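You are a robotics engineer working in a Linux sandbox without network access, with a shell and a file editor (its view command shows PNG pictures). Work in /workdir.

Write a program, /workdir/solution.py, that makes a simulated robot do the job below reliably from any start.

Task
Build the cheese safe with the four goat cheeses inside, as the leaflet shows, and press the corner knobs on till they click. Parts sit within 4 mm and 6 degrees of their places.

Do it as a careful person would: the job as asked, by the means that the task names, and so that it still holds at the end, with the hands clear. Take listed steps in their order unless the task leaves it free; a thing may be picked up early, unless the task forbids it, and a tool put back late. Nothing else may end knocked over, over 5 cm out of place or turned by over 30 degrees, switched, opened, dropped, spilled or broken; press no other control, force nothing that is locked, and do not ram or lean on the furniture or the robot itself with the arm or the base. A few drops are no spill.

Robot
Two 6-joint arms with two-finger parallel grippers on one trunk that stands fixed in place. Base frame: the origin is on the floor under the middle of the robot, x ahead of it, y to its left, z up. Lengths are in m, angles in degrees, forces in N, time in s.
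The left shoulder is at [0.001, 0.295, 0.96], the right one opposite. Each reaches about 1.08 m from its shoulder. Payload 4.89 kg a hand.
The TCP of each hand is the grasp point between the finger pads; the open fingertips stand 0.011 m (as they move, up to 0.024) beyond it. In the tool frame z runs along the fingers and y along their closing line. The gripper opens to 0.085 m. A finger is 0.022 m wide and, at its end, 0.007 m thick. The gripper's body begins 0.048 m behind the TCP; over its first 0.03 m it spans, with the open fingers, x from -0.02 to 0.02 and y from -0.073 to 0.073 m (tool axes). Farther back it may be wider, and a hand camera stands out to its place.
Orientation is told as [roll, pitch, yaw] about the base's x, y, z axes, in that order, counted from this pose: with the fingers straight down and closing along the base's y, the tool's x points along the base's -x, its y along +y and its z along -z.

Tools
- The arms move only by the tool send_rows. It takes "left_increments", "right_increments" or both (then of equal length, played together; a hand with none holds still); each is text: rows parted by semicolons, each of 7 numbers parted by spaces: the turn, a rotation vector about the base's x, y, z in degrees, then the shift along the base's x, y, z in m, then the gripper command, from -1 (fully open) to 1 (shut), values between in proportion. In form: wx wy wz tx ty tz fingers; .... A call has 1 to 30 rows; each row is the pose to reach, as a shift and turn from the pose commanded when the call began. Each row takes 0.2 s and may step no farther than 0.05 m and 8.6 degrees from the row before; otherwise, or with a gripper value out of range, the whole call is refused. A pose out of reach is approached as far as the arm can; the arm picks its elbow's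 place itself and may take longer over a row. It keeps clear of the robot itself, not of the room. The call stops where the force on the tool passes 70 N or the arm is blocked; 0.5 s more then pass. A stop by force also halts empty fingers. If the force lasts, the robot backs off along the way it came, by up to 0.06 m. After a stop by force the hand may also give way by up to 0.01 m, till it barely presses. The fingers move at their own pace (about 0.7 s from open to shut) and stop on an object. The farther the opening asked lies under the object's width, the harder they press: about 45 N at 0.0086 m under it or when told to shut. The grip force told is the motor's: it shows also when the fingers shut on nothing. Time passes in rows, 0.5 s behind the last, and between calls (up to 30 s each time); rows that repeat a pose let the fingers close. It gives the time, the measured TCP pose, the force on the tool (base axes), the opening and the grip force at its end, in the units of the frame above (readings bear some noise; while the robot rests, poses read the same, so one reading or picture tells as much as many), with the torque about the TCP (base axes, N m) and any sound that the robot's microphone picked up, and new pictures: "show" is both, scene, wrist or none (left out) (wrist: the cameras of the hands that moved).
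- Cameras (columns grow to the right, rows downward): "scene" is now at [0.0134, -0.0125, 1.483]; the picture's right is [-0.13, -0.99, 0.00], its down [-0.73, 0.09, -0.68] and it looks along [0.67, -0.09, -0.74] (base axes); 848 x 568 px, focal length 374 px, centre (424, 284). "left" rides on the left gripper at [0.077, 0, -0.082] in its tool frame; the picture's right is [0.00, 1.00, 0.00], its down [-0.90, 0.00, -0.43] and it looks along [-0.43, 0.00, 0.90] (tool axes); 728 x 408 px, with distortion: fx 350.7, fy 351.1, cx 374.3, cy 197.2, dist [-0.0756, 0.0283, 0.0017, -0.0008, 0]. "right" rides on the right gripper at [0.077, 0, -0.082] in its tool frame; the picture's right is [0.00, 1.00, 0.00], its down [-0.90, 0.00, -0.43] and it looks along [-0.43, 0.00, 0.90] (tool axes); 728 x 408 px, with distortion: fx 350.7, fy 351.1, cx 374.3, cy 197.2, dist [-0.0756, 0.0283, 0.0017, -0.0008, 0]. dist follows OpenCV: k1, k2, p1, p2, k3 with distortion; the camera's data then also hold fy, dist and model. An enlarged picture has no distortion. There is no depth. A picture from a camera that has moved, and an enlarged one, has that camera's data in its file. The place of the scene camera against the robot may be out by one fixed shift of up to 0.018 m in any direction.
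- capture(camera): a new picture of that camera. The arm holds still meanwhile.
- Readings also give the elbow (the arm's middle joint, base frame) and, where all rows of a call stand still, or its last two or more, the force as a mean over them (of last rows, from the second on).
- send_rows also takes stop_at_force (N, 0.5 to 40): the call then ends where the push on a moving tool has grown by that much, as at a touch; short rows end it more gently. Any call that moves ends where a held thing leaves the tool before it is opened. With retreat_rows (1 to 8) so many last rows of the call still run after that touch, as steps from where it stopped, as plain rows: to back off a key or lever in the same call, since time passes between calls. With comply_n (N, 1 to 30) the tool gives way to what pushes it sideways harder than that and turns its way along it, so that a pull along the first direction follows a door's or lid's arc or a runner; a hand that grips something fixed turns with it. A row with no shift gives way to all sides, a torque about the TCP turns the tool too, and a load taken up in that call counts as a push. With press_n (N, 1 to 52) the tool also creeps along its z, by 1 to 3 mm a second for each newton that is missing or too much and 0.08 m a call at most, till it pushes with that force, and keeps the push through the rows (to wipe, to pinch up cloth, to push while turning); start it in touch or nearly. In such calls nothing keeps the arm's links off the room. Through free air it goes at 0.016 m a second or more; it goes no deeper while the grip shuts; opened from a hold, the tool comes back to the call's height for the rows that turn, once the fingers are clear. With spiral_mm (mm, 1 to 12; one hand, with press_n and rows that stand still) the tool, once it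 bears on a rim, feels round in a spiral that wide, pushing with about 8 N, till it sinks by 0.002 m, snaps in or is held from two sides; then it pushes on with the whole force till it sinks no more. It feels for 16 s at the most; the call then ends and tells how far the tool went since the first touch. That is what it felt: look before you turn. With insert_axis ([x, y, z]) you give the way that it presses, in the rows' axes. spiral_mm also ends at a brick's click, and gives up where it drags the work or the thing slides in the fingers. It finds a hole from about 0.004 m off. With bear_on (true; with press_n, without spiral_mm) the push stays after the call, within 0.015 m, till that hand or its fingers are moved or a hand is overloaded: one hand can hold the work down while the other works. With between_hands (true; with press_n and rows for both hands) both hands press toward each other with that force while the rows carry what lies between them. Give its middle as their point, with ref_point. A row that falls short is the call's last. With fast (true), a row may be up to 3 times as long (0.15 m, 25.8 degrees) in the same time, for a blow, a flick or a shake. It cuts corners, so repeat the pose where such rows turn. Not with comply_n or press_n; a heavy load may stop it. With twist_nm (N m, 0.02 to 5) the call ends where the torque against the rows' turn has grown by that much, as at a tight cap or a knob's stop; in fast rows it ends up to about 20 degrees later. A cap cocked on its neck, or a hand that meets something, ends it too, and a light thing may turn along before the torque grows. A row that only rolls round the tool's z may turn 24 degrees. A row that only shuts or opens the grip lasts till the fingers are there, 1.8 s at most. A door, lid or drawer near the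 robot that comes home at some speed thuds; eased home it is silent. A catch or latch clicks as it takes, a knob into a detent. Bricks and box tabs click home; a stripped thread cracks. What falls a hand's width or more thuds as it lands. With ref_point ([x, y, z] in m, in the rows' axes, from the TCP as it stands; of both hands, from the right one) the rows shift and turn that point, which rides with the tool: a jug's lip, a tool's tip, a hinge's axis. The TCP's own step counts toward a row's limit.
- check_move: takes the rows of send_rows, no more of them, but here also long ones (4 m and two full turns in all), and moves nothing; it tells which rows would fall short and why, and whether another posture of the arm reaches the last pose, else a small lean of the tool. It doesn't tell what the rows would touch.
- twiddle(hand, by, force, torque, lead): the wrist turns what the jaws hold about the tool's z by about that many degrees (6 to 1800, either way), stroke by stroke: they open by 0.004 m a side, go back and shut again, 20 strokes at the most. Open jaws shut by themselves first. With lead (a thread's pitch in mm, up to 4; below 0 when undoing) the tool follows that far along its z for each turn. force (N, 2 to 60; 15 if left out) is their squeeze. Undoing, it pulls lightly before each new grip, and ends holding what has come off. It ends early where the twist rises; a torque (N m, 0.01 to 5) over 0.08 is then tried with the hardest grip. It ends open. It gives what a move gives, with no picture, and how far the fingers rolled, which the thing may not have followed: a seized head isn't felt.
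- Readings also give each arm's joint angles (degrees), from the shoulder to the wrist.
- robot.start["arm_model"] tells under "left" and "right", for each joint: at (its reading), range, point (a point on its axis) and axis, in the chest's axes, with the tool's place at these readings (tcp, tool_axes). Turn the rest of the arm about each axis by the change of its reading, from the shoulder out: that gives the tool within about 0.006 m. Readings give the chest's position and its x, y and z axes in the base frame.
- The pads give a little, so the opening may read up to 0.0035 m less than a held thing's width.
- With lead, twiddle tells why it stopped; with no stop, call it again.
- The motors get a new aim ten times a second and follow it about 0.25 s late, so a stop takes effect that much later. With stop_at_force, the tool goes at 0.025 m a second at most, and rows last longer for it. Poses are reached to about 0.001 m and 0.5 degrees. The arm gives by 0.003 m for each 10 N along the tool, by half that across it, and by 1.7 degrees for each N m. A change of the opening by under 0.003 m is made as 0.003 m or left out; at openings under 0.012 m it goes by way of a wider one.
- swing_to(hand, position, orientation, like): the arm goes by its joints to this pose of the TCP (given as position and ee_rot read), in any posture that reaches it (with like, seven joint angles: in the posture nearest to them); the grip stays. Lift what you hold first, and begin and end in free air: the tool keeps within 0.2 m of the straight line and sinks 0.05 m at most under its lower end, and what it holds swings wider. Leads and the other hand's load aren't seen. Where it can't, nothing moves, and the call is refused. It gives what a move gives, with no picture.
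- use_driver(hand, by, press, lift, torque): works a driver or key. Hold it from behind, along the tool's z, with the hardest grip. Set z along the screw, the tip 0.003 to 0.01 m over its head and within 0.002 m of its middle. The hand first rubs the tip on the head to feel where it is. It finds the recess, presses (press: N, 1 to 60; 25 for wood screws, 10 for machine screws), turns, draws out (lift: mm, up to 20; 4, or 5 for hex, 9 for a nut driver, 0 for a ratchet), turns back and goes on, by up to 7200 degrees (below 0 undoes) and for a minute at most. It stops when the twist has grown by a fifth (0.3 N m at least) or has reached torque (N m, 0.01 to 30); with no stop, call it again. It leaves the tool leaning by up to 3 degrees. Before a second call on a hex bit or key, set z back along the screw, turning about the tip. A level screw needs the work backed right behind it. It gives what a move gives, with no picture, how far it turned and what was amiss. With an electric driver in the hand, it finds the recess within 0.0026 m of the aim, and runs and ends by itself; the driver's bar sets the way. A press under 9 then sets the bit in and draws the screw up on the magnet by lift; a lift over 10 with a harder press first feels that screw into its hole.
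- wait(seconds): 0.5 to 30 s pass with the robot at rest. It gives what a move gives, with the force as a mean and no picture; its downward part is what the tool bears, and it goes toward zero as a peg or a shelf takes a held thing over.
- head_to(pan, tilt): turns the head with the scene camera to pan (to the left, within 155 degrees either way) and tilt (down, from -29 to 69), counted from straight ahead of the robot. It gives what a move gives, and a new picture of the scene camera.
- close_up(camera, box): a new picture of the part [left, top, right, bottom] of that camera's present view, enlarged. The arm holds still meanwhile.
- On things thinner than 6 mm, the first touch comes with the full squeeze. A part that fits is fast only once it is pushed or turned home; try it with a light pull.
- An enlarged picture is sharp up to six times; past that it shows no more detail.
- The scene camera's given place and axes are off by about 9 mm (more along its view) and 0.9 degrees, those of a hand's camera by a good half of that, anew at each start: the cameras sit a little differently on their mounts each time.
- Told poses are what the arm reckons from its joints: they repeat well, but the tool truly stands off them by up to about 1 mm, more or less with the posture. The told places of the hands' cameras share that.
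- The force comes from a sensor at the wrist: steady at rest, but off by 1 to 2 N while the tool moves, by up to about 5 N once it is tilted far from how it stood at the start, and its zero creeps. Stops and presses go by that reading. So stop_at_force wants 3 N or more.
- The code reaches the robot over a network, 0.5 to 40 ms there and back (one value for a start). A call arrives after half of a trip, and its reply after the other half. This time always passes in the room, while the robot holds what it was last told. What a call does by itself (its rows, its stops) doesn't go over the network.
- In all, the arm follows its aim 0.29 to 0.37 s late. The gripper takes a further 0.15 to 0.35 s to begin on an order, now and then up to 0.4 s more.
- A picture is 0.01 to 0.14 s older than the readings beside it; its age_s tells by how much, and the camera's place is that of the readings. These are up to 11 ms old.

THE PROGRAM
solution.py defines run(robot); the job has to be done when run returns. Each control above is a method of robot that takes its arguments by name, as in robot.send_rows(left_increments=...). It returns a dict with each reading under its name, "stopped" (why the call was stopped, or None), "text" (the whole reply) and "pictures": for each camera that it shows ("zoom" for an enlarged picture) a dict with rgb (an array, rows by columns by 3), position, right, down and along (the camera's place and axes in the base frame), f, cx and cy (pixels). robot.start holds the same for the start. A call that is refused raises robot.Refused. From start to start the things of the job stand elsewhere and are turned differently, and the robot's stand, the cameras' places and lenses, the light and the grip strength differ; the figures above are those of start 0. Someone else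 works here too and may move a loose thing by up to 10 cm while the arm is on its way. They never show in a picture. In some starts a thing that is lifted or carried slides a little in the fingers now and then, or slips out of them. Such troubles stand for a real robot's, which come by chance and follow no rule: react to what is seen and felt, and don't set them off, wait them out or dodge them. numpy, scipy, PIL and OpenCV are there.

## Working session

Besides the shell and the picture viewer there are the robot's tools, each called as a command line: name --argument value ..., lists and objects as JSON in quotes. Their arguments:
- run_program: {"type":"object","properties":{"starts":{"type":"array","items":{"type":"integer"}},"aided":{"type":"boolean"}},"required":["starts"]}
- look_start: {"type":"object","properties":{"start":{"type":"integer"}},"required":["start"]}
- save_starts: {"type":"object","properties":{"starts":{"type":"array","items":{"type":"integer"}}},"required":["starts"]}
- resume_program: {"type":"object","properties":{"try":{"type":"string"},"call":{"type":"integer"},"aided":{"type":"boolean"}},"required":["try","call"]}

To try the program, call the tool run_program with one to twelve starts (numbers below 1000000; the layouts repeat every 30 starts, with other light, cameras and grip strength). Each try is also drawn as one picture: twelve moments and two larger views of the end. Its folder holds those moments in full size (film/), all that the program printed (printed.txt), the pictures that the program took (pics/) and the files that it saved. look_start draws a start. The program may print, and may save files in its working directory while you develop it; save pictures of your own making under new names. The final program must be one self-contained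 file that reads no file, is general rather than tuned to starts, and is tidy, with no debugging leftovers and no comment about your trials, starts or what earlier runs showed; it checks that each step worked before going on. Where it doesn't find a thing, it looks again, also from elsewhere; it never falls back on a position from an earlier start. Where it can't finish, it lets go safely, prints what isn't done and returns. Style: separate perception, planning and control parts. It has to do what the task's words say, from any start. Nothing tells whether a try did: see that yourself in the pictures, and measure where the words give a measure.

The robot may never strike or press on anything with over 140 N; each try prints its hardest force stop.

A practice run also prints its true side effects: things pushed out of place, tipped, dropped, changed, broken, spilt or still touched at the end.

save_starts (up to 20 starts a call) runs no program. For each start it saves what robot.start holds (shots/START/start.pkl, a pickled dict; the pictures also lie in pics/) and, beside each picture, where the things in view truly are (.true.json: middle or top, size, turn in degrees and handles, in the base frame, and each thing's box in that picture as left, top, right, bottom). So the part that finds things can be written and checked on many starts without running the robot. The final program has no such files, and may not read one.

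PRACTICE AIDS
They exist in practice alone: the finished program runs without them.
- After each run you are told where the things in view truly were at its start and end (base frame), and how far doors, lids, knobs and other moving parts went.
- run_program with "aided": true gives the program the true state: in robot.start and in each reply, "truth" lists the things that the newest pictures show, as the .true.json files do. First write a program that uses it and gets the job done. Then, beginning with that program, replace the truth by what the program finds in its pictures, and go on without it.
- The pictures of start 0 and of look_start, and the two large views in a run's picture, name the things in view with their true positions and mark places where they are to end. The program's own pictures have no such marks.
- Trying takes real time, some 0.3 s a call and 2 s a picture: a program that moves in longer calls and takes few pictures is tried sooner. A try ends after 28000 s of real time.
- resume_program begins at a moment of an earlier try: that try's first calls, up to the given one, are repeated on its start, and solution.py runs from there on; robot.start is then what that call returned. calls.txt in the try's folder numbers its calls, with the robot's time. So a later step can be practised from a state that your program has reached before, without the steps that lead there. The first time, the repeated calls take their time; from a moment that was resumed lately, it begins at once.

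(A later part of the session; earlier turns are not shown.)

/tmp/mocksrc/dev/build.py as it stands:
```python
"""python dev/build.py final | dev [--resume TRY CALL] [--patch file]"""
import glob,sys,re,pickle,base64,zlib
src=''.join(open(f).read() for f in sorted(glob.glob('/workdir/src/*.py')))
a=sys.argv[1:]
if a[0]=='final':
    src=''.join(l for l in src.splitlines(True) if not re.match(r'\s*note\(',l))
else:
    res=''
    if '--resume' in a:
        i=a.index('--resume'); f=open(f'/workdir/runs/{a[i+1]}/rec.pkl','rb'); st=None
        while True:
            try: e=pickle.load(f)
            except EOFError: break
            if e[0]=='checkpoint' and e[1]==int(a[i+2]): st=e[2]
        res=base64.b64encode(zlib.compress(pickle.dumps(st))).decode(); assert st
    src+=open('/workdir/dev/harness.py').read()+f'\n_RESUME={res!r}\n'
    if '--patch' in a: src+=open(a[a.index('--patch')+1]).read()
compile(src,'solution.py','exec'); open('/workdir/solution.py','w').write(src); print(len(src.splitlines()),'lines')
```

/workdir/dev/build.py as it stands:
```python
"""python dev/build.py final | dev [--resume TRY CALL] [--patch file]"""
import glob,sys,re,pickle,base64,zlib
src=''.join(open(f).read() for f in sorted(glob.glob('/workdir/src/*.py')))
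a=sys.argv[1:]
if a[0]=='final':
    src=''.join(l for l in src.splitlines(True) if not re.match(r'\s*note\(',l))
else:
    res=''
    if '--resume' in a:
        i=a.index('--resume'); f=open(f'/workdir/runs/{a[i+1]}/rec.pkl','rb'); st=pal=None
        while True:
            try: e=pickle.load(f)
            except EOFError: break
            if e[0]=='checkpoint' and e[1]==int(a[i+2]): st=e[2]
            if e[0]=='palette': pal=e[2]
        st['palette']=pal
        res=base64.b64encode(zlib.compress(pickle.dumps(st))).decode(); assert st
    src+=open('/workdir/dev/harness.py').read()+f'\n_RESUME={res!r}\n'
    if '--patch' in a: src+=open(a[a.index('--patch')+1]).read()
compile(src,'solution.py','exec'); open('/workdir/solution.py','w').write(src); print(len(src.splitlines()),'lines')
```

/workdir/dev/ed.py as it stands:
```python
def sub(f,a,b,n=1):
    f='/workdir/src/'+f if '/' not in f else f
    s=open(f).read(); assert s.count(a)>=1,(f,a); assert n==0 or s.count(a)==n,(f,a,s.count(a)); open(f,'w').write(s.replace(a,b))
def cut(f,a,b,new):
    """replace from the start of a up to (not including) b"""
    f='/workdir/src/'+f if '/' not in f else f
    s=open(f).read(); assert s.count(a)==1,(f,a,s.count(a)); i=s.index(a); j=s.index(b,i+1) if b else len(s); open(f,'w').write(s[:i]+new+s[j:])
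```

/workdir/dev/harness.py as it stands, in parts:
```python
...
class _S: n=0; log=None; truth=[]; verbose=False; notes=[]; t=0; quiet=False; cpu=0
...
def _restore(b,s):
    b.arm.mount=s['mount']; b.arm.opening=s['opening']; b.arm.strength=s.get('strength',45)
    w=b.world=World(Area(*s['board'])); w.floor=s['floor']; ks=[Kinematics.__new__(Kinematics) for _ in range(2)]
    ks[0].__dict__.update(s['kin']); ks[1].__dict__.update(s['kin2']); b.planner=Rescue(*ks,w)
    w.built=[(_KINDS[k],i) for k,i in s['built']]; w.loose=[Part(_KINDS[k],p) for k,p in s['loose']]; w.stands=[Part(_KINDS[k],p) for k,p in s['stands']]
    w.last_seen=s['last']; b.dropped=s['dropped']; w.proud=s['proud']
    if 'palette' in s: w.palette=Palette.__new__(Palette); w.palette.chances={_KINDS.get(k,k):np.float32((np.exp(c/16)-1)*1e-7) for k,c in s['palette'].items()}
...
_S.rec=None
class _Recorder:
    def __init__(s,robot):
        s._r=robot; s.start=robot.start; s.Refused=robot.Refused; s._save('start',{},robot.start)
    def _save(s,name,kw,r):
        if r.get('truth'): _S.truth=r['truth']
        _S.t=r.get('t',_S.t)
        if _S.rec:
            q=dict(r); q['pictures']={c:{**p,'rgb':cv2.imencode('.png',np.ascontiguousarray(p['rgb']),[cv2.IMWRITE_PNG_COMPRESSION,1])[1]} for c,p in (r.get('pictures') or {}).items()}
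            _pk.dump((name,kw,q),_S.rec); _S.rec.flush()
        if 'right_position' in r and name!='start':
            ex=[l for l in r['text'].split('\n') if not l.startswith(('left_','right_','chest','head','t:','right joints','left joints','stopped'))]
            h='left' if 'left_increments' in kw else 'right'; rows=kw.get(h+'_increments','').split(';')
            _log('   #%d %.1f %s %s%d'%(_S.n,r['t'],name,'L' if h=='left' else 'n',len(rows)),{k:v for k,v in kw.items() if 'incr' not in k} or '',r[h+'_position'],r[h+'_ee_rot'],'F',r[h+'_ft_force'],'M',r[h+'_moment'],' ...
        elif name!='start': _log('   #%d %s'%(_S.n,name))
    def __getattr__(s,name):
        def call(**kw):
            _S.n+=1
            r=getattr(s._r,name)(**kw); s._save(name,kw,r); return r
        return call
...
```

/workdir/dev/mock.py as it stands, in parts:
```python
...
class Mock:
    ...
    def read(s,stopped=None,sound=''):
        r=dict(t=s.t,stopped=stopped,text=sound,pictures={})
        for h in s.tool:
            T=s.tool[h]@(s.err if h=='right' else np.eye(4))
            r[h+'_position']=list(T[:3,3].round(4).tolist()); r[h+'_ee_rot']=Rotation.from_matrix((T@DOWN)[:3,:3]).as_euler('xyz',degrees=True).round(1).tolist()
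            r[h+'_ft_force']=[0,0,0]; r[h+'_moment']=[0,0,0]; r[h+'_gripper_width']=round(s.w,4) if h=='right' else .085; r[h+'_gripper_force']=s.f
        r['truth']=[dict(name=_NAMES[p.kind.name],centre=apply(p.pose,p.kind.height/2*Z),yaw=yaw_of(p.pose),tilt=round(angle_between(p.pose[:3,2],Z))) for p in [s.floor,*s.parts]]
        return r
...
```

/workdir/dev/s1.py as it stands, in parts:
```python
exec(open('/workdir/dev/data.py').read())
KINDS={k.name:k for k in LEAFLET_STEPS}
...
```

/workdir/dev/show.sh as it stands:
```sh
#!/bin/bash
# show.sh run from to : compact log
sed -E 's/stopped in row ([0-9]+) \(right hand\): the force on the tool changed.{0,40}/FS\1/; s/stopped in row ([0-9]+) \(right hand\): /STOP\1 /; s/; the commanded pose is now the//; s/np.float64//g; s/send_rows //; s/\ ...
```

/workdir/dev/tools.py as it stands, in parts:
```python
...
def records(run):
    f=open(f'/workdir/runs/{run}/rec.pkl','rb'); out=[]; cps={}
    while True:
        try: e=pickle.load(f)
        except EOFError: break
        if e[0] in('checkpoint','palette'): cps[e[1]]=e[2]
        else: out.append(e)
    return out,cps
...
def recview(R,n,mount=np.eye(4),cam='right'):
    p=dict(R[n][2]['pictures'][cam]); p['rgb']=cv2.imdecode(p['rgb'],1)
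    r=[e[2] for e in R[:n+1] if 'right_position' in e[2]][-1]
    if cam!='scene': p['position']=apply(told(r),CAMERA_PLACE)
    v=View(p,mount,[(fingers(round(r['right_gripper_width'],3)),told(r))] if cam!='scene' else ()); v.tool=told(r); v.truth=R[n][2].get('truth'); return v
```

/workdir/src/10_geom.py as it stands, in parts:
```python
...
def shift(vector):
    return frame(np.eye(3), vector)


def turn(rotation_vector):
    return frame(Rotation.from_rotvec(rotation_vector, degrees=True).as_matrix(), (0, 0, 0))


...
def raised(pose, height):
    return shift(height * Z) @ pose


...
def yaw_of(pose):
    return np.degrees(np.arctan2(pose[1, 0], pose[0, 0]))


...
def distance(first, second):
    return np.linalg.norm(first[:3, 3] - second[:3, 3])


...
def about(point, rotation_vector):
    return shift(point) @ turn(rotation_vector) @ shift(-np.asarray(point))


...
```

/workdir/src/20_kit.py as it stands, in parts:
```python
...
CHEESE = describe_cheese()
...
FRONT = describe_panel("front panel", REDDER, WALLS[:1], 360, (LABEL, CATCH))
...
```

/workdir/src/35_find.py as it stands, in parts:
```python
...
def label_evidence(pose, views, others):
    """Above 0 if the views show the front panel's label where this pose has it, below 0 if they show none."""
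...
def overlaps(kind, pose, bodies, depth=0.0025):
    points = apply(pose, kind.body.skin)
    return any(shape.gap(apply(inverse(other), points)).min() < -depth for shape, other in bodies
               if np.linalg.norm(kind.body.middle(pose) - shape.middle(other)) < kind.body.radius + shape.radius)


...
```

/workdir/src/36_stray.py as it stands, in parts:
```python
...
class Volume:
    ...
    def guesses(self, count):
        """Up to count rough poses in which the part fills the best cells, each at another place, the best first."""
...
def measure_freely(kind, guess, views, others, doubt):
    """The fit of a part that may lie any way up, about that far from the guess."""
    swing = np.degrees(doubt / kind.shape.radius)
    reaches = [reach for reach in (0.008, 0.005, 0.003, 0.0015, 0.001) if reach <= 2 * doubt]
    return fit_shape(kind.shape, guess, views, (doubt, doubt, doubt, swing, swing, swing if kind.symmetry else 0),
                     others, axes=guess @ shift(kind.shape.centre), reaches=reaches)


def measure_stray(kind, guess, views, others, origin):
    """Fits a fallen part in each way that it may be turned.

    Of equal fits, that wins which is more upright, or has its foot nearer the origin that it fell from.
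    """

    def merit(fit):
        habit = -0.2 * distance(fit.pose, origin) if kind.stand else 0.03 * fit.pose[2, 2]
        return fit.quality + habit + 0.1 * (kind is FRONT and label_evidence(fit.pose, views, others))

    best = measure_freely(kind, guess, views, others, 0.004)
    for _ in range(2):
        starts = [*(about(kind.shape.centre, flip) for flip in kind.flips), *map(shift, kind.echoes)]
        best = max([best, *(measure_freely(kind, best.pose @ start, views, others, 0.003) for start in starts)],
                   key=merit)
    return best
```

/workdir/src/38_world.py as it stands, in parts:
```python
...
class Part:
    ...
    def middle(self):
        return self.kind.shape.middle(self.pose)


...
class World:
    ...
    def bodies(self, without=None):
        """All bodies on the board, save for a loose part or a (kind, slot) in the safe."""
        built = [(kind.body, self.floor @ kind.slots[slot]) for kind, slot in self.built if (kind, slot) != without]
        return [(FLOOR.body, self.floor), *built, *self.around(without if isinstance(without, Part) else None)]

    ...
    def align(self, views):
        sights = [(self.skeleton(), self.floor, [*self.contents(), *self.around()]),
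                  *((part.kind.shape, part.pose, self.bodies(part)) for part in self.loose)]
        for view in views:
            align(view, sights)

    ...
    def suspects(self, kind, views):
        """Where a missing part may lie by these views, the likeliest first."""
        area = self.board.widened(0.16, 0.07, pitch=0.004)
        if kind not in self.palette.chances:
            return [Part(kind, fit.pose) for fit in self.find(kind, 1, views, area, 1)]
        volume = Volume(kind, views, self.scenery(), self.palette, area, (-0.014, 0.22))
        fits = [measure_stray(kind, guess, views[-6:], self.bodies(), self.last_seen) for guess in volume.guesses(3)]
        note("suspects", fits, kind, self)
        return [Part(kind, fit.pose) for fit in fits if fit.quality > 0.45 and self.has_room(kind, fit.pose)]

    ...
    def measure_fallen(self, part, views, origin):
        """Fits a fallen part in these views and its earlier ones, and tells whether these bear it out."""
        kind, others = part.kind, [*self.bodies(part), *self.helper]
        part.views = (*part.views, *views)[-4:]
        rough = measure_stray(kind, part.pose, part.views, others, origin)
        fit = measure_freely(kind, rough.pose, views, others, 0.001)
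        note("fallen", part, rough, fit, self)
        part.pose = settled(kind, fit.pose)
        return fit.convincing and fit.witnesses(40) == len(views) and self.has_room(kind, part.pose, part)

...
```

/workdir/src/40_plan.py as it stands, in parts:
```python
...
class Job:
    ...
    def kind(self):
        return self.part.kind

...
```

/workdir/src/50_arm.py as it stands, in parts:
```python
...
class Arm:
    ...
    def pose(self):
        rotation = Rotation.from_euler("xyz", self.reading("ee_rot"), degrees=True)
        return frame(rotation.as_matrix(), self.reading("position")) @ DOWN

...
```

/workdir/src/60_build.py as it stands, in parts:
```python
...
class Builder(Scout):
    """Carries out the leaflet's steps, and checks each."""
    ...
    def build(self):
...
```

run_program --starts '[346,347]' --aided true

```text
start 346: the program ran to its end; ended at 617 s after 346 calls; force stops 0; side effects: none; picture: runs/018_start346/film.png
truly, at the start (base frame, m): cheese safe floor middle [0.826, -0.294, 0.757], turned -45.0 degrees; drying rack middle [0.687, -0.008, 0.776], turned -45.0 degrees; goat cheese middle [0.859, -0.474, 0.753], turned -45.0 degrees; goat cheese middle [0.916, -0.53, 0.753], turned -45.0 degrees; goat cheese middle [0.972, -0.586, 0.753], turned -45.0 degrees; goat cheese middle [1.029, -0.643, 0.753], turned -45.0 degrees; grooved post middle [0.905, -0.421, 0.82], turned -45.0 degrees; grooved post middle [0.944, -0.459, 0.82], turned -45.0 degrees; grooved post middle [0.947, -0.378, 0.82], turned -45.0 degrees; grooved post middle [0.986, -0.417, 0.82], turned -45.0 degrees; gauze panel middle [0.486, -0.043, 0.801], turned 45.0 degrees; gauze panel middle [0.526, -0.083, 0.801], turned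 45.0 degrees; gauze panel middle [0.565, -0.122, 0.801], turned 45.0 degrees; front panel middle [0.609, -0.165, 0.801], turned 45.0 degrees; safe roof middle [1.103, -0.498, 0.762], turned -45.0 degrees; corner knob middle [0.612, -0.233, 0.753], turned -45.0 degrees
truly, at the end (base frame, m): cheese safe floor middle [0.826, -0.294, 0.757], turned -45.0 degrees; drying rack middle [0.827, -0.293, 0.806], turned -45.0 degrees; goat cheese middle [0.853, -0.467, 0.753], turned -49.0 degrees; goat cheese middle [0.827, -0.34, 0.794], turned -29.0 degrees; goat cheese middle [0.873, -0.294, 0.794], turned -44.0 degrees; goat cheese middle [0.781, -0.293, 0.794], turned -43.0 degrees; grooved post middle [0.905, -0.421, 0.82], turned -45.0 degrees; grooved post middle [0.944, -0.459, 0.82], turned -45.0 degrees; grooved post middle [0.947, -0.378, 0.82], turned -45.0 degrees; grooved post middle [0.986, -0.417, 0.82], turned -45.0 degrees; gauze panel middle [0.486, -0.043, 0.801], turned 45.0 degrees; gauze panel middle [0.526, -0.083, 0.801], turned 45.0 degrees; gauze panel middle [0.566, -0.122, 0.801], turned 45.0 degrees; front panel middle [0.609, -0.165, 0.801], turned 45.0 degrees; safe roof middle [1.103, -0.498, 0.762], turned -45.0 degrees; corner knob middle [0.612, -0.233, 0.753], turned -45.0 degrees
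mount (1.9 5.7 1.2 mm; 0.3 0.1 -0.2) q 0.86 floor [ 0.8249 -0.2931  0.7415] err(-0.1 1.4 -0.5; yaw 90.3 tilt 0)
found {'rack': 1, 'chees': 4, 'post': 4, 'gauze': 3, 'front': 1, 'roof': 1, 'knob': 4}
Trying again: the cheese has slipped out of the fingers.
Trying again: a cheese isn't to be found.
Trying again: a cheese isn't to be found.
Trying again: a cheese isn't to be found.
Stopped because a cheese isn't to be found.
Not in place: 1 x cheese, 4 x post, 3 x gauze panel, 1 x front panel, 1 x roof, 4 x knob.
end: calls 346 t 616.9 cpu 154

start 347: the program ran to its end; ended at 438 s after 194 calls; force stops 0; side effects: none; picture: runs/018_start347/film.png
truly, at the start (base frame, m): cheese safe floor middle [0.814, -0.274, 0.757], turned -44.0 degrees; drying rack middle [0.673, 0.011, 0.776], turned -44.0 degrees; goat cheese middle [0.847, -0.454, 0.753], turned -44.0 degrees; goat cheese middle [0.905, -0.51, 0.753], turned -44.0 degrees; goat cheese middle [0.962, -0.566, 0.753], turned -44.0 degrees; goat cheese middle [1.019, -0.622, 0.753], turned -44.0 degrees; grooved post middle [0.893, -0.4, 0.82], turned -44.0 degrees; grooved post middle [0.932, -0.439, 0.82], turned -44.0 degrees; grooved post middle [0.935, -0.357, 0.82], turned -44.0 degrees; grooved post middle [0.974, -0.396, 0.82], turned -44.0 degrees; gauze panel middle [0.472, -0.025, 0.801], turned 46.0 degrees; gauze panel middle [0.512, -0.065, 0.801], turned 46.0 degrees; gauze panel middle [0.552, -0.104, 0.801], turned 46.0 degrees; front panel middle [0.595, -0.146, 0.801], turned 46.0 degrees; safe roof middle [1.092, -0.476, 0.762], turned -44.0 degrees; corner knob middle [0.599, -0.214, 0.753], turned -44.0 degrees
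truly, at the end (base frame, m): cheese safe floor middle [0.814, -0.274, 0.757], turned -44.0 degrees; drying rack middle [0.814, -0.273, 0.806], turned -44.0 degrees; goat cheese middle [0.814, -0.32, 0.794], turned -46.0 degrees; goat cheese middle [0.813, -0.227, 0.794], turned -44.0 degrees; goat cheese middle [0.86, -0.273, 0.794], turned -43.0 degrees; goat cheese middle [0.768, -0.274, 0.794], turned -43.0 degrees; grooved post middle [0.92, -0.272, 0.831], turned 136.0 degrees; grooved post middle [0.813, -0.168, 0.831], turned -135.0 degrees; grooved post middle [0.815, -0.38, 0.831], turned 45.0 degrees; grooved post middle [0.708, -0.275, 0.831], turned -44.0 degrees; gauze panel middle [0.868, -0.326, 0.831], turned 46.0 degrees; gauze panel middle [0.761, -0.221, 0.831], turned 46.0 degrees; gauze panel middle [0.866, -0.22, 0.831], turned 136.0 degrees; front panel middle [0.758, -0.331, 0.831], turned -44.0 degrees; safe roof middle [0.814, -0.274, 0.91], turned -45.0 degrees; corner knob middle [0.815, -0.38, 0.912], turned -44.0 degrees
mount (2.3 0.8 -4.0 mm; 0.2 -0.2 0.2) q 0.88 floor [ 0.8139 -0.2751  0.7415] err(-0.8 -0.7 -0.5; yaw 89.5 tilt 0)
found {'rack': 1, 'chees': 4, 'post': 4, 'gauze': 3, 'front': 1, 'roof': 1, 'knob': 4}
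The cheese safe is built.
end: calls 194 t 438.1 cpu 90
```

```bash
cd /workdir; grep -n -E "MISHAP|==" runs/018_start346/log.txt | head -20; dev/show.sh 018_start346 26 75 220
```

```text
77:== call 16 t 20 cpu 13 built 0
96:== call 25 t 47 cpu 16 built 1
113: MISHAP the cheese has slipped out of the fingers
120:== call 34 t 66 cpu 22 built 1
223:== call 96 t 174 cpu 43 built 2
300:== call 138 t 255 cpu 65 built 3
388:== call 186 t 339 cpu 86 built 4
441: MISHAP a cheese isn't to be found
448:== call 220 t 398 cpu 103 built 4
512: MISHAP a cheese isn't to be found
519:== call 262 t 467 cpu 120 built 4
583: MISHAP a cheese isn't to be found
590:== call 304 t 542 cpu 136 built 4
   #26 55.5 n14  [0.8564, -0.4777, 0.8206] [0.1, -5.1, 75.3] F [0.2, 0.2, 0.2] w 0.0628 0.0  
 loose cheese q 0.93/339 (0.4 1.3 -0.0 mm; 0.0 0.0 0.0) err(-1.1 1.1 -0.5; yaw 0.3 tilt 0)
   #28 58.4 n3 f4 [0.8587, -0.4738, 0.7674] [0.0, -5.2, 75.2] F [-0.1, -0.2, -0.4] w 0.0628 0.1  
   #29 59.9 n1  [0.8587, -0.4738, 0.7673] [0.0, -5.2, 75.2] F [-0.3, 0.2, 0.1] w 0.0491 4.8  
   #30 60.8 n1  [0.8587, -0.4738, 0.7673] [0.0, -5.2, 75.2] F [-0.3, 0.3, -0.2] w 0.0491 4.5  
   #31 64.1 n18  [0.8309, -0.4446, 0.9066] [-0.1, -5.1, 75.2] F [-0.1, -0.1, -0.4] w 0.0477 0.0 STOP8 the held thing left the tool 
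 MISHAP the cheese has slipped out of the fingers
   #33 66.5 n8  [0.787, -0.3043, 1.042] [-0.3, -0.2, 15.2] F [-0.8, -0.4, -0.3] w 0.0853 0.0  
 placed cheese 0 q 0.26/174 (-1.0 2.2 0.2 mm; -0.0 -0.0 0.0) err(-174.9 70.9 41.0; yaw 4.3 tilt 0)
 placed cheese 1 q 0.29/165 (-2.1 2.6 -0.1 mm; -0.0 -0.0 0.0) err(-108.9 70.9 41.0; yaw 4.3 tilt 0)
 placed cheese 2 q 0.33/126 (-2.4 0.8 -0.2 mm; -0.0 -0.0 0.0) err(-108.9 136.9 41.0; yaw 4.3 tilt 0)
 placed cheese 3 q 0.30/162 (1.0 2.1 0.2 mm; -0.0 0.0 0.0) err(-174.9 136.9 41.0; yaw 4.3 tilt 0)
== call 34 t 66 cpu 22 built 1
   #35 69.3 n9  [0.8949, -0.4681, 1.0415] [-0.1, -9.9, 85.2] F [0.1, 0.0, -0.2] w 0.0853 0.1  
   #37 71.1 n5  [0.8353, -0.4397, 1.0425] [0.0, -10.1, 45.3] F [0.1, -0.1, 0.2] w 0.0853 0.1  
   #39 73.7 n9  [0.8152, -0.33, 1.0418] [0.1, -10.1, -24.7] F [-0.2, -0.2, 0.4] w 0.0853 0.0  
  guesses cheese [0.5102 0.4793 0.4661]
 suspect cheese q 0.47/501 uvh [ 0.1408 -0.1068  0.0211] tilt 74 yaw 95 err [-2.8 -1.3  9.7] true tilt 0
 suspect cheese q 0.38/468 uvh [0.0469 0.2354 0.1284] tilt 38 yaw 86 err [171.  308.1 116.9] true tilt 0
 suspect cheese q 0.32/405 uvh [0.0605 0.222  0.1406] tilt 30 yaw -114 err [171.3 289.  129.1] true tilt 0
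   #41 77.2 n5  [0.8205, -0.4479, 0.8937] [-0.1, -19.8, -34.5] F [0.0, 0.3, 0.5] w 0.0853 0.1  
   #43 80.7 n13  [0.8461, -0.4785, 0.8938] [-0.1, -10.1, 65.3] F [-0.3, 0.0, -0.1] w 0.0853 0.1  
 fallen cheese rough 0.67 q 0.67 [213. 246.] moved (-6.5 -6.5 -0.8 mm; -10.3 8.3 -0.9) uvh [ 0.142  -0.1057  0.0146] tilt 62 yaw 105 err [-1.2 -1.3  3.1] true tilt 0
   #45 82.5 n4  [0.8998, -0.4156, 1.0416] [0.0, -0.1, 75.2] F [-0.3, 0.3, -0.3] w 0.0853 0.1  
   #47 85.7 n12  [0.7518, -0.2891, 1.042] [0.0, -9.8, -14.6] F [0.0, 0.1, -0.1] w 0.0853 0.1  
   #49 87.3 n4  [0.8868, -0.3786, 1.0415] [0.1, -9.8, -34.6] F [0.0, 0.3, 0.1] w 0.0853 0.0  
  guesses cheese [0.6173 0.488  0.4819]
 suspect cheese q 0.57/954 uvh [ 0.1404 -0.1046  0.0124] tilt 65 yaw 104 err [-1.6  0.6  0.9] true tilt 0
 suspect cheese q 0.45/699 uvh [ 0.1548  0.2262 -0.0022] tilt 49 yaw 167 err [241.3 225.8 -13.7] true tilt 0
 suspect cheese q 0.38/720 uvh [0.1299 0.2261 0.0018] tilt 49 yaw 77 err [223.5 243.2  -9.6] true tilt 0
   #51 92.7 n10  [0.7971, -0.3213, 1.0419] [-0.1, 0.0, 45.2] F [-0.2, -0.2, -0.3] w 0.0853 0.1  
   #53 94.7 n6  [0.93, -0.5158, 1.042] [0.1, -10.2, 15.3] F [0.0, -0.6, 0.4] w 0.0853 0.0  
   #55 97.5 n10  [0.6655, -0.1822, 1.0417] [-0.1, -10.1, -24.5] F [-0.2, 0.2, 0.0] w 0.0853 0.0  
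  guesses cheese [0.6233 0.5078 0.5017]
 suspect cheese q 0.50/759 uvh [ 0.1426 -0.1065  0.0232] tilt 59 yaw 115 err [-1.3 -2.3 11.7] true tilt 0
 suspect cheese q 0.37/678 uvh [0.146  0.2233 0.0018] tilt 48 yaw -154 err [233.  229.9  -9.7] true tilt 0
 suspect cheese q 0.47/852 uvh [0.127  0.2205 0.0115] tilt 56 yaw 22 err [217.5 241.2  -0. ] true tilt 0
   #57 103.1 n8  [0.8219, -0.4489, 0.8962] [-0.1, -19.7, -34.7] F [0.3, 0.5, 0.4] w 0.0853 0.0  
   #59 106.6 n13  [0.8474, -0.4789, 0.8959] [0.1, -10.1, 65.4] F [-0.3, 0.1, -0.1] w 0.0853 0.0  
 fallen cheese rough 0.76 q 0.75 [216. 246.] moved (-4.4 -9.4 -5.6 mm; -15.1 -1.3 -0.1) uvh [ 0.1416 -0.1053  0.0133] tilt 49 yaw 114 err [-1.2 -0.7  1.8] true tilt 0
   #61 110.0 n12  [1.0096, -0.2546, 0.8839] [-0.1, -29.9, 25.2] F [0.3, 0.4, 0.3] w 0.0853 0.0  
   #63 112.5 n8  [0.9608, -0.236, 0.8835] [-0.1, -39.8, 5.3] F [0.6, 0.2, 0.2] w 0.0853 0.0  
 fallen cheese rough 0.39 q 0.36 [279. 261.] moved (3.6 1.3 1.6 mm; 0.1 1.2 0.0) uvh [0.1292 0.2236 0.0093] tilt 56 yaw 21 err [221.2 241.8  -2.1] true tilt 0
   #65 116.3 n15  [0.7382, -0.2222, 1.0409] [0.0, -0.2, 120.3] F [0.0, 0.3, -0.3] w 0.0853 0.0  
   #67 120.1 n15  [0.9453, -0.5754, 1.0419] [0.1, -20.0, 0.3] F [0.4, 0.5, 0.3] w 0.0853 0.1  
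   #69 123.9 n15  [0.5145, -0.0824, 1.0413] [0.0, -10.0, 0.1] F [0.1, 0.1, 0.0] w 0.0853 0.1  
  guesses cheese [0.6181 0.5158 0.5104]
 suspect cheese q 0.58/390 uvh [ 0.1422 -0.1069  0.0221] tilt 119 yaw 117 err [-1.9 -2.3 10.6] true tilt 0
 suspect cheese q 0.54/534 uvh [ 0.154   0.2276 -0.004 ] tilt 44 yaw 170 err [241.7 227.3 -15.5] true tilt 0
 suspect cheese q 0.45/693 uvh [0.1297 0.2275 0.0041] tilt 57 yaw -9 err [224.3 244.3  -7.4] true tilt 0
   #71 130.7 n12  [0.8211, -0.4491, 0.8947] [0.0, -19.9, -34.8] F [0.3, 0.4, 0.2] w 0.0853 0.1  
   #73 134.1 n13  [0.8465, -0.4787, 0.894] [0.0, -10.0, 65.4] F [-0.2, 0.6, 0.3] w 0.0853 0.0  
 fallen cheese rough 0.73 q 0.74 [216. 249.] moved (-6.4 7.0 26.0 mm; 169.6 0.2 9.1) uvh [ 0.1421 -0.1055  0.0138] tilt 51 yaw 122 err [-0.9 -1.2  2.3] true tilt 0
   #75 137.2 n11  [0.5841, -0.1097, 1.0416] [-0.1, -0.1, 60.4] F [-0.3, -0.1, 0.2] w 0.0853 0.0  
```

```bash
cd /workdir; cat dev/s1.py; cat > dev/replay.py <<'E'
exec(open('/workdir/dev/data.py').read())
_h=open('/workdir/dev/harness.py').read(); exec(_h[:_h.index('class _Recorder')]); _S.verbose=True
class _B: pass
def restore(run,call):
    R,c=records(run); b=_B(); b.arm=_B(); _restore(b,{**c[call],'palette':c[-1]})
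    def views(*ns):
        vs=[recview(R,n,b.arm.mount) for n in ns]; _S.truth=sum([v.truth or [] for v in vs],[]); return vs
    return b,views,R
E
cat > /tmp/e.py <<'E'
exec(open('/workdir/dev/ed.py').read())
cut('36_stray.py','def measure_stray(',None,'''def landed(kind, pose, supports):
    """The pose raised or lowered a little, so that the part rests on one of the bodies."""
    poses = [raised(pose, height) for height in np.arange(-0.024, 0.04, 0.002)]
    return next((pose for pose in poses if not overlaps(kind, pose, supports, 0.001)), pose)


def measure_stray(kind, guess, views, others, ground, origin):
    """Fits a fallen part in each way that it may be turned.

    Of equal fits, that wins which is more upright, or has its foot nearer the origin that it fell from.
    """

    def merit(fit):
        habit = -0.2 * distance(fit.pose, origin) if kind.stand else 0.03 * fit.pose[2, 2]
        sunk = overlaps(kind, fit.pose, [ground, *others], 0.004)
        return fit.quality + habit - 0.2 * sunk + 0.1 * (kind is FRONT and label_evidence(fit.pose, views, others))

    upright = shift(kind.shape.middle(guess)) @ turn(yaw_of(guess) * Z) @ shift(-kind.shape.centre)
    starts = [guess, landed(kind, upright, [ground, *others])]
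    best = max((measure_freely(kind, start, views, others, 0.004) for start in starts), key=merit)
    for _ in range(2):
        starts = [*(about(kind.shape.centre, flip) for flip in kind.flips), *map(shift, kind.echoes)]
        best = max([best, *(measure_freely(kind, best.pose @ start, views, others, 0.003) for start in starts)],
                   key=merit)
    return best
''')
sub('38_world.py',"fits = [measure_stray(kind, guess, views[-6:], self.bodies(), self.last_seen) for guess in volume.guesses(3)]","fits = [measure_stray(kind, guess, views[-6:], self.bodies(), self.ground, self.last_seen)\n                for guess in volume.guesses(3)]")
sub('38_world.py',"part.views, others, origin)","part.views, others, self.ground, origin)")
E
python /tmp/e.py; cat > /tmp/r.py <<'E'
exec(open('/workdir/dev/replay.py').read())
b,views,R=restore('018_start346',34); w=b.world
vs=views(36,38,40); w.align(vs); t=time.time(); ps=w.suspects(CHEESE,vs); print(time.time()-t)
for p in ps[:1]: w.loose.append(p); print(w.measure_fallen(p,views(42,44),w.last_seen))
E
export OMP_NUM_THREADS=1 OPENBLAS_NUM_THREADS=1; python /tmp/r.py
```

```text
exec(open('/workdir/dev/data.py').read())
KINDS={k.name:k for k in LEAFLET_STEPS}
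def world_of(s):
    w=World(Area(s['board'][0],(-.44,.445),s['board'][2])); w.floor=s['floor']
    w.built=[(KINDS[k],i) for k,i in s['built']]; w.loose=[Part(KINDS[k],p) for k,p in s['loose']]; w.stands=[Part(KINDS[k],p) for k,p in s['stands']]; return w
def scenery(w):
    b=w.board; out=[('board',Shape([box(b.xs,b.ys,(-.012,0))]),b.pose),('table',Shape([box((b.xs[0]-.13,b.xs[1]+.13),(b.ys[0]-.012,b.ys[1]+.02),(-.03,-.012))]),b.pose),(FLOOR,FLOOR.shape,w.floor)]
    parts=[*w.loose,*(Part(k,w.floor@k.slots[s]) for k,s in w.built)]
    return out+[(p.kind,p.kind.shape,p.pose) for p in parts]+[('gauze',p.kind.gauze,p.pose) for p in parts if p.kind.gauze]+[('stand',s.kind.stand,s.pose) for s in w.stands]
def caps(R,a,b): return [i for i,e in enumerate(R) if e[0]=='capture' and e[1]['camera']=='right' and a<=i<=b]
def palette_of(run):
    R,c=records(run); n=min(c); s=c[n]; w=world_of(s); vs=[recview(R,i,s['mount']) for i in caps(R,0,n)]; w.align(vs)
    t=time.time(); P=Palette(vs,scenery(w)); print('palette %.1f'%(time.time()-t))
    print('board tone',[np.median(v.tones[Palette.masks(v,scenery(w))[0]['board']*v.uncovered>0],axis=0).round(2).tolist() for v in vs])
    return P,R,c
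def test(run,kind,cp,lose_near,a,b,P=None,nv=99):
    P,R,c=palette_of(run) if P is None else (P,*records(run)); s=c[cp] if not isinstance(cp,dict) else cp; w=world_of(s)
    if lose_near is not None: w.lose(min(w.loose_parts(kind),key=lambda p:np.linalg.norm(apply(inverse(w.floor),p.pose[:3,3])[:2]-lose_near)))
    vs=[recview(R,i,s['mount']) for i in caps(R,a,b)][:nv]; w.align(vs); t=time.time()
    B=w.board; V=Volume(kind,vs,scenery(w),P,Area(B.pose,(B.xs[0]-.16,B.xs[1]+.16),(B.ys[0]-.06,B.ys[1]+.08),.004),(-.014,.22)); t1=time.time()
    G=V.guesses(3); t2=time.time(); print(run,len(vs),'views',NOTES[-1],'t %.1f %.1f'%(t1-t,t2-t1))
    fits=[measure_stray(kind,g,vs,w.bodies(),g) for g in G]
    for g,f in zip(G,fits): print('  ',apply(inverse(w.floor)@g,kind.shape.centre),'->',apply(inverse(w.floor)@f.pose,kind.shape.centre),'tilt %.0f q %.2f/%.0f'%(tilt_of(f.pose),f.quality,f.length),f.witnesses(2000*kind.shape.radius))
    print('  fit %.1f'%(time.time()-t2)); ims=[]
    for v in vs[:3]:
        ims.append(overlay(v,[(kind.shape,f.pose) for f in fits[:1]],scale=1,others=w.bodies())); e=P.evidence(kind,v,scenery(w))[0]
        ims.append(np.dstack([e.clip(0)*255,e.clip(0)*255,(-e).clip(0)*120]).astype(np.uint8))
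    sheet(ims,2,'/workdir/view/a.png'); return P
if __name__=='__main__':
    R,c=records('013_start342'); print(list(c),caps(R,119,200))
    test('013_start342',PANEL,max(k for k in c if k<119),(-.306,-.061),123,200)
  guesses cheese [0.5024 0.4838 0.4704]
 suspect cheese q 0.96/483 uvh [ 0.1412 -0.1048  0.0112] tilt 0 yaw 76 err [-1.2 -0.1 -0.3] true tilt 0
 suspect cheese q 0.35/609 uvh [0.0509 0.236  0.1066] tilt 174 yaw 86 err [174.3 305.7  95.1] true tilt 0
 suspect cheese q 0.32/447 uvh [-0.0262  0.233   0.1362] tilt 31 yaw 169 err [117.3 357.8 124.7] true tilt 0
2.0087852478027344
 fallen cheese rough 0.96 q 0.95 [243. 249.] moved (0.4 0.3 0.2 mm; 1.8 0.1 -0.0) uvh [ 0.1413 -0.1044  0.0114] tilt 2 yaw 76 err [-0.8  0.1 -0.1] true tilt 0
True
```

```bash
cd /workdir; grep "==" runs/018_start347/log.txt | tr '\n' ';'; cat >> dev/drops.py <<'E'
class _Done(Exception): pass
_UNTIL=99
_pick=Builder.pick
def _pick2(self,kind):
    if len(self.world.built)>=_UNTIL: raise _Done
    return _pick(self,kind)
Builder.pick=_pick2
E
cat > dev/mk.sh <<'E'
#!/bin/bash
# mk.sh RUN CALL 'extra python' : dev build that resumes, with forced drops
cd /workdir; cat dev/drops.py > /tmp/patch.py; echo "$3" >> /tmp/patch.py; python dev/build.py dev --resume $1 $2 --patch /tmp/patch.py; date
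E
chmod +x dev/mk.sh
```

```text
== call 16 t 19 cpu 13 built 0;== call 25 t 47 cpu 15 built 1;== call 35 t 67 cpu 20 built 2;== call 45 t 89 cpu 26 built 3;== call 55 t 112 cpu 32 built 4;== call 67 t 135 cpu 37 built 5;== call 76 t 158 cpu 41 built 6;== call 85 t 178 cpu 46 built 7;== call 94 t 200 cpu 51 built 8;== call 104 t 226 cpu 57 built 9;== call 113 t 249 cpu 60 built 10;== call 122 t 273 cpu 64 built 11;== call 131 t 298 cpu 66 built 12;== call 140 t 323 cpu 70 built 13;== call 150 t 346 cpu 74 built 14;== call 159 t 366 cpu 77 built 15;== call 171 t 390 cpu 81 built 16;== call 180 t 411 cpu 87 built 17;
```

```bash
cd /workdir; dev/mk.sh 018_start347 67 '_PLAN=lambda r:{("post",0):0.18}; _UNTIL=6'
```

```text
2791 lines
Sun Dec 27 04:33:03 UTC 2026
```

resume_program --try "runs/018_start347" --call 67 --aided true

```text
start 347: the program ran to its end; ended at 243 s after 50 calls; force stops 0; side effects: none; picture: runs/019_start347/film.png
truly, at the start (base frame, m): cheese safe floor middle [0.814, -0.274, 0.757], turned -44.0 degrees; drying rack middle [0.673, 0.011, 0.776], turned -44.0 degrees; goat cheese middle [0.847, -0.454, 0.753], turned -44.0 degrees; goat cheese middle [0.905, -0.51, 0.753], turned -44.0 degrees; goat cheese middle [0.962, -0.566, 0.753], turned -44.0 degrees; goat cheese middle [1.019, -0.622, 0.753], turned -44.0 degrees; grooved post middle [0.893, -0.4, 0.82], turned -44.0 degrees; grooved post middle [0.932, -0.439, 0.82], turned -44.0 degrees; grooved post middle [0.935, -0.357, 0.82], turned -44.0 degrees; grooved post middle [0.974, -0.396, 0.82], turned -44.0 degrees; gauze panel middle [0.472, -0.025, 0.801], turned 46.0 degrees; gauze panel middle [0.512, -0.065, 0.801], turned 46.0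 degrees; gauze panel middle [0.552, -0.104, 0.801], turned 46.0 degrees; front panel middle [0.595, -0.146, 0.801], turned 46.0 degrees; safe roof middle [1.092, -0.476, 0.762], turned -44.0 degrees; corner knob middle [0.599, -0.214, 0.753], turned -44.0 degrees
truly, at the end (base frame, m): cheese safe floor middle [0.814, -0.274, 0.757], turned -44.0 degrees; drying rack middle [0.814, -0.273, 0.806], turned -44.0 degrees; goat cheese middle [0.814, -0.32, 0.794], turned -46.0 degrees; goat cheese middle [0.813, -0.227, 0.794], turned -44.0 degrees; goat cheese middle [0.86, -0.273, 0.794], turned -43.0 degrees; goat cheese middle [0.768, -0.274, 0.794], turned -43.0 degrees; grooved post middle [0.893, -0.4, 0.82], turned -44.0 degrees; grooved post middle [0.932, -0.439, 0.82], turned -44.0 degrees; grooved post middle [0.813, -0.168, 0.831], turned -134.0 degrees; grooved post middle [0.974, -0.396, 0.82], turned -44.0 degrees; gauze panel middle [0.472, -0.025, 0.801], turned 46.0 degrees; gauze panel middle [0.512, -0.065, 0.801], turned 46.0 degrees; gauze panel middle [0.552, -0.104, 0.801], turned 46.0 degrees; front panel middle [0.595, -0.146, 0.801], turned 46.0 degrees; safe roof middle [1.092, -0.476, 0.762], turned -44.0 degrees; corner knob middle [0.599, -0.214, 0.753], turned -44.0 degrees
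drop plan {('post', 0): 0.18}
DROPPED ('post', 0) at 0.18 [ 0.0749 -0.0747  0.0417]
Trying again: the post has slipped out of the fingers.
Traceback (most recent call last):
  File "solution.py", line 2760, in run
    try: _run(_Recorder(robot))
         ~~~~^^^^^^^^^^^^^^^^^^
  File "solution.py", line 2654, in run
    builder.build()
    ~~~~~~~~~~~~~^^
  File "solution.py", line 2302, in build
    self.fill(kind)
    ~~~~~~~~~^^^^^^
  File "solution.py", line 2318, in fill
    self.place(self.pick(kind))
               ~~~~~~~~~^^^^^^
  File "solution.py", line 2788, in _pick2
    if len(self.world.built)>=_UNTIL: raise _Done
                                      ^^^^^^^^^^^
<run_path>._Done

end: calls 50 t 243.2 cpu 15
```

```bash
cd /workdir; dev/show.sh 019_start347 0 200 220
```

```text
   #1 136.1 L1  [0.3496, 0.5499, 1.1997] [0.0, 0.0, 0.0] F [-0.3, 0.0, 0.3] w 0.0852 0.0  
== call 1 t 136 cpu 1 built 5
  job post 1 0 0 5 122.7891
  option 41.1862 11
  job post 1 0 90 5 127.9261
  option 34.6894 15
  job post 1 0 270 -5 129.5248
  option 34.6894 15
  job post 0 0 0 15 139.2518
   #2 142.1 n10  [0.9292, -0.365, 0.959] [0.4, -5.0, 46.8] F [-0.1, 1.1, 0.2] w 0.036 0.0  
 loose post q 0.92/423 (0.1 0.3 -0.1 mm; 0.0 0.0 -1.1) err(1.4 -1.1 0.9; yaw -0.4 tilt 0)
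   #4 146.3 n3 f4 [0.9348, -0.3598, 0.8754] [0.0, -5.2, 45.8] F [-0.2, 0.5, 0.8] w 0.036 0.1  
   #5 147.8 n1  [0.9349, -0.3598, 0.8754] [0.0, -5.2, 45.8] F [0.0, 0.5, 0.8] w 0.02 29.0  
drop plan {('post', 0): 0.18}
   #6 153.4 n20  [0.8153, -0.381, 0.9163] [-0.1, -5.0, 135.5] F [-0.2, 0.6, 0.2] w 0.0324 0.0  
   #7 155.0 n1  [0.8153, -0.3811, 0.9163] [-0.1, -5.0, 135.5] F [-0.1, 0.3, 0.5] w 0.0 20.6  
DROPPED ('post', 0) at 0.18 [ 0.0749 -0.0747  0.0417]
 MISHAP the post has slipped out of the fingers
   #9 158.8 n15  [0.7757, -0.2857, 1.0421] [0.0, -0.2, 15.4] F [-1.1, 0.7, -0.1] w 0.0852 0.1  
 placed post 0 q 0.26/270 (1.3 -1.9 0.2 mm; 0.1 -0.0 -0.5) err(-218.7 -41.6 11.1; yaw -0.5 tilt 0)
 placed post 1 q 0.24/465 (2.1 1.6 -0.1 mm; -0.1 0.1 -0.6) err(-41.6 68.7 11.1; yaw 89.5 tilt 0)
 placed post 2 q 0.12/669 (-1.3 -3.8 1.0 mm; 0.3 -0.0 0.1) err(68.7 -108.4 11.1; yaw 179.5 tilt 0)
 placed post 3 q 0.03/603 (-3.1 -0.7 0.5 mm; -0.0 -0.2 -0.0) err(-108.4 -218.7 11.1; yaw -90.5 tilt 0)
== call 10 t 159 cpu 5 built 5
   #11 161.9 n11  [0.8851, -0.4233, 1.0419] [0.3, -10.1, 100.4] F [0.2, 1.0, 0.7] w 0.0852 0.0  
   #13 164.2 n7  [0.7991, -0.397, 1.0423] [0.0, -9.9, 45.5] F [0.0, 0.6, 0.4] w 0.0852 0.0  
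   #15 166.8 n9  [0.7793, -0.287, 1.0415] [0.0, -10.0, -24.7] F [-0.2, 0.4, 0.7] w 0.0852 0.0  
  guesses post [0.7073 0.6876 0.5612]
 suspect post q 0.97/2082 uvh [ 0.1479 -0.0922  0.0103] tilt 90 yaw 34 err [-0.2 -1.8 -0.1] true tilt 90
 suspect post q 0.84/2046 uvh [ 0.1367 -0.0754  0.0104] tilt 90 yaw -138 err [ 3.6 18.1 -0. ] true tilt 90
 suspect post q 0.80/1977 uvh [ 0.1607 -0.111   0.0101] tilt 91 yaw 34 err [ -4.2 -24.1  -0.4] true tilt 90
   #17 171.0 n4  [0.8192, -0.4202, 0.9466] [0.2, -9.9, -34.5] F [-0.2, 0.3, 0.7] w 0.0852 0.0  
   #19 174.4 n13  [0.8368, -0.4842, 0.9461] [-0.1, -10.1, 65.6] F [0.3, 0.5, 0.6] w 0.0852 0.1  
 fallen post rough 0.91 q 0.92 [885. 882.] moved (0.0 0.4 -0.2 mm; -0.3 -0.2 0.4) uvh [ 0.1476 -0.0922  0.0111] tilt 90 yaw 34 err [-0.3 -1.5  0.6] true tilt 90
  catches post 67 7.0897
  meeting 27.0898 0.02 0.0 90.0 [ 0.0163 -0.      0.034 ]
 catch post cost 7 lean 1 skew 0 grip [0.     0.0163 0.1   ] tilt 90
   #21 178.5 n3  [0.8491, -0.4651, 0.8524] [-1.1, 0.1, 79.3] F [0.2, 0.5, 0.6] w 0.032 0.1  
 fallen post rough 0.94 q 0.96 [1017.] moved (-0.1 0.3 -0.0 mm; 0.4 0.1 -0.2) uvh [ 0.1476 -0.0921  0.0108] tilt 90 yaw 34 err [-0.3 -1.5  0.4] true tilt 90
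   #23 183.1 n3 f4 [0.8507, -0.4656, 0.7685] [-1.1, 0.1, 79.3] F [-0.1, 0.4, 0.6] w 0.032 0.1  
   #24 184.7 n1  [0.8506, -0.4657, 0.7686] [-1.1, -0.3, 79.6] F [-0.2, 0.3, 0.7] w 0.02 28.0  
  meeting 27.0683 0.02 0.0 90.0 [ 0.0163 -0.      0.034 ]
   #25 191.4 n27  [0.6088, -0.0278, 1.0474] [0.0, 0.0, -80.0] F [0.1, 0.2, 0.2] w 0.02 28.1  
 held post q 0.94/1056 vs grip (0.3 -0.2 -0.6 mm; -0.1 0.0 -0.3) err(-0.2 -0.0 -0.6; yaw 0.0 tilt 90)
   #27 196.2 L19  [0.535, -0.1081, 1.0304] [-90.1, -0.1, 99.9] F [1.3, -0.6, 3.0] w 0.0552 0.1  
   #28 199.7 L2 f4 [0.6044, -0.0961, 1.0309] [-90.2, -0.1, 100.0] F [0.7, -0.7, 2.1] w 0.0552 0.1  
   #29 201.2 L1  [0.6042, -0.0962, 1.0308] [-90.1, -0.1, 100.0] F [1.1, -0.7, 2.1] w 0.02 27.4  
   #30 203.3 n5  [0.6089, -0.0275, 1.1307] [0.1, 0.0, -80.0] F [-0.2, 0.8, 0.1] w 0.0324 0.2  
   #31 205.9 n9  [0.7412, -0.2717, 1.041] [0.0, -10.0, -14.4] F [0.3, 0.6, 0.7] w 0.0852 0.0  
   #33 210.3 L15  [0.5959, -0.049, 0.9871] [129.8, -89.8, -129.9] F [1.8, -0.6, 1.6] w 0.02 27.8  
   #34 212.7 n8  [0.5759, -0.0243, 1.226] [0.0, -10.3, -34.5] F [0.0, 0.2, 0.3] w 0.0852 0.0  
   #36 216.1 n13  [0.5943, -0.0887, 1.2263] [-0.1, -10.0, 65.4] F [0.4, 1.1, 0.1] w 0.0852 0.1  
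 fallen post rough 0.90 q 0.89 [510. 585.] moved (-0.6 2.1 1.6 mm; 0.0 0.1 -1.1) uvh [-0.3008  0.0185  0.2917] tilt 0 yaw -137 err [ 0.5 -1.2  0.3] true tilt 0
  job post 3 0 270 0 236.6285
  option 32.2646 7
  job post 3 0 180 0 238.7464
  option 32.2646 7
  job post 3 0 90 0 243.2464
   #38 219.1 n4  [0.6123, -0.051, 1.1714] [0.0, 0.1, 88.6] F [0.2, 0.5, -0.1] w 0.036 0.0  
 fallen post rough 0.90 q 0.92 [459.] moved (-0.2 -0.1 0.3 mm; 0.1 0.0 0.5) uvh [-0.3009  0.0188  0.292 ] tilt 0 yaw -136 err [ 0.7 -0.9  0.6] true tilt 0
   #40 223.6 n3 f4 [0.6124, -0.0509, 1.0881] [0.0, 0.1, 89.1] F [-0.1, -0.2, 0.5] w 0.036 0.1  
   #41 225.2 n1  [0.6123, -0.051, 1.0881] [-0.5, 0.2, 89.1] F [0.5, 0.3, 0.4] w 0.02 27.5  
   #42 227.3 L4  [0.5267, -0.0491, 0.9874] [137.4, -89.8, -137.5] F [2.2, -0.6, 1.8] w 0.0552 0.1  
   #43 231.0 L15  [0.3497, 0.549, 1.2007] [-0.4, -0.2, 0.1] F [0.2, 0.3, 1.2] w 0.0552 0.1  
   #44 233.9 n10  [0.8134, -0.1696, 0.9166] [0.1, 0.3, 135.7] F [0.0, 0.4, 0.1] w 0.02 27.9  
 held post q 0.82/796 vs grip (0.6 -0.5 -0.6 mm; -0.1 -0.2 -0.1) err(0.6 0.4 0.5; yaw -0.4 tilt 0)
 safe q 1.00/813 err(0.3 -0.6 -0.4; yaw -0.5 tilt 0) part vs seat (1.3 0.7 30.6 mm; -0.0 -0.2 0.1)
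   #46 237.0 n2 f8 [0.8138, -0.1683, 0.8872] [0.1, 0.4, 135.6] F [-0.4, 0.7, 1.7] w 0.02 27.6 FS2
  gap post (0, 0) 0.0012
   #47 239.3 n5  [0.8136, -0.1684, 0.9703] [0.0, 0.4, 135.6] F [-0.1, 0.7, -0.4] w 0.0364 0.0  
 placed post 3 q 0.94/486 (0.1 0.0 0.3 mm; 0.0 -0.0 0.1) err(0.6 0.2 0.1; yaw -0.4 tilt 0)
   #49 243.2 n15  [0.7753, -0.2858, 1.0411] [-0.1, -0.2, 15.5] F [-0.1, 1.1, 0.0] w 0.0852 0.0  
 placed cheese 0 q 0.89/171 (0.7 0.5 -0.3 mm; 0.0 0.0 0.0) err(0.6 -1.9 0.3; yaw -1.6 tilt 0)
 placed cheese 1 q 0.96/165 (0.1 0.4 -0.1 mm; 0.0 -0.0 0.0) err(1.6 -1.4 0.2; yaw 1.4 tilt 0)
 placed cheese 2 q 1.00/123 (-0.1 0.0 -0.2 mm; 0.0 0.0 0.0) err(1.8 -1.2 0.2; yaw -1.6 tilt 0)
 placed cheese 3 q 0.96/159 (-0.0 0.0 -0.3 mm; 0.0 -0.0 -0.0) err(1.6 -1.0 0.3; yaw -0.6 tilt 0)
== call 50 t 243 cpu 15 built 6
Traceback (most recent call last):
  File "solution.py", line 2760, in run
    try: _run(_Recorder(robot))
         ~~~~^^^^^^^^^^^^^^^^^^
  File "solution.py", line 2654, in run
    builder.build()
    ~~~~~~~~~~~~~^^
  File "solution.py", line 2302, in build
    self.fill(kind)
    ~~~~~~~~~^^^^^^
  File "solution.py", line 2318, in fill
    self.place(self.pick(kind))
               ~~~~~~~~~^^^^^^
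  File "solution.py", line 2788, in _pick2
    if len(self.world.built)>=_UNTIL: raise _Done
                                      ^^^^^^^^^^^
<run_path>._Done

end: calls 50 t 243.2 cpu 15
```

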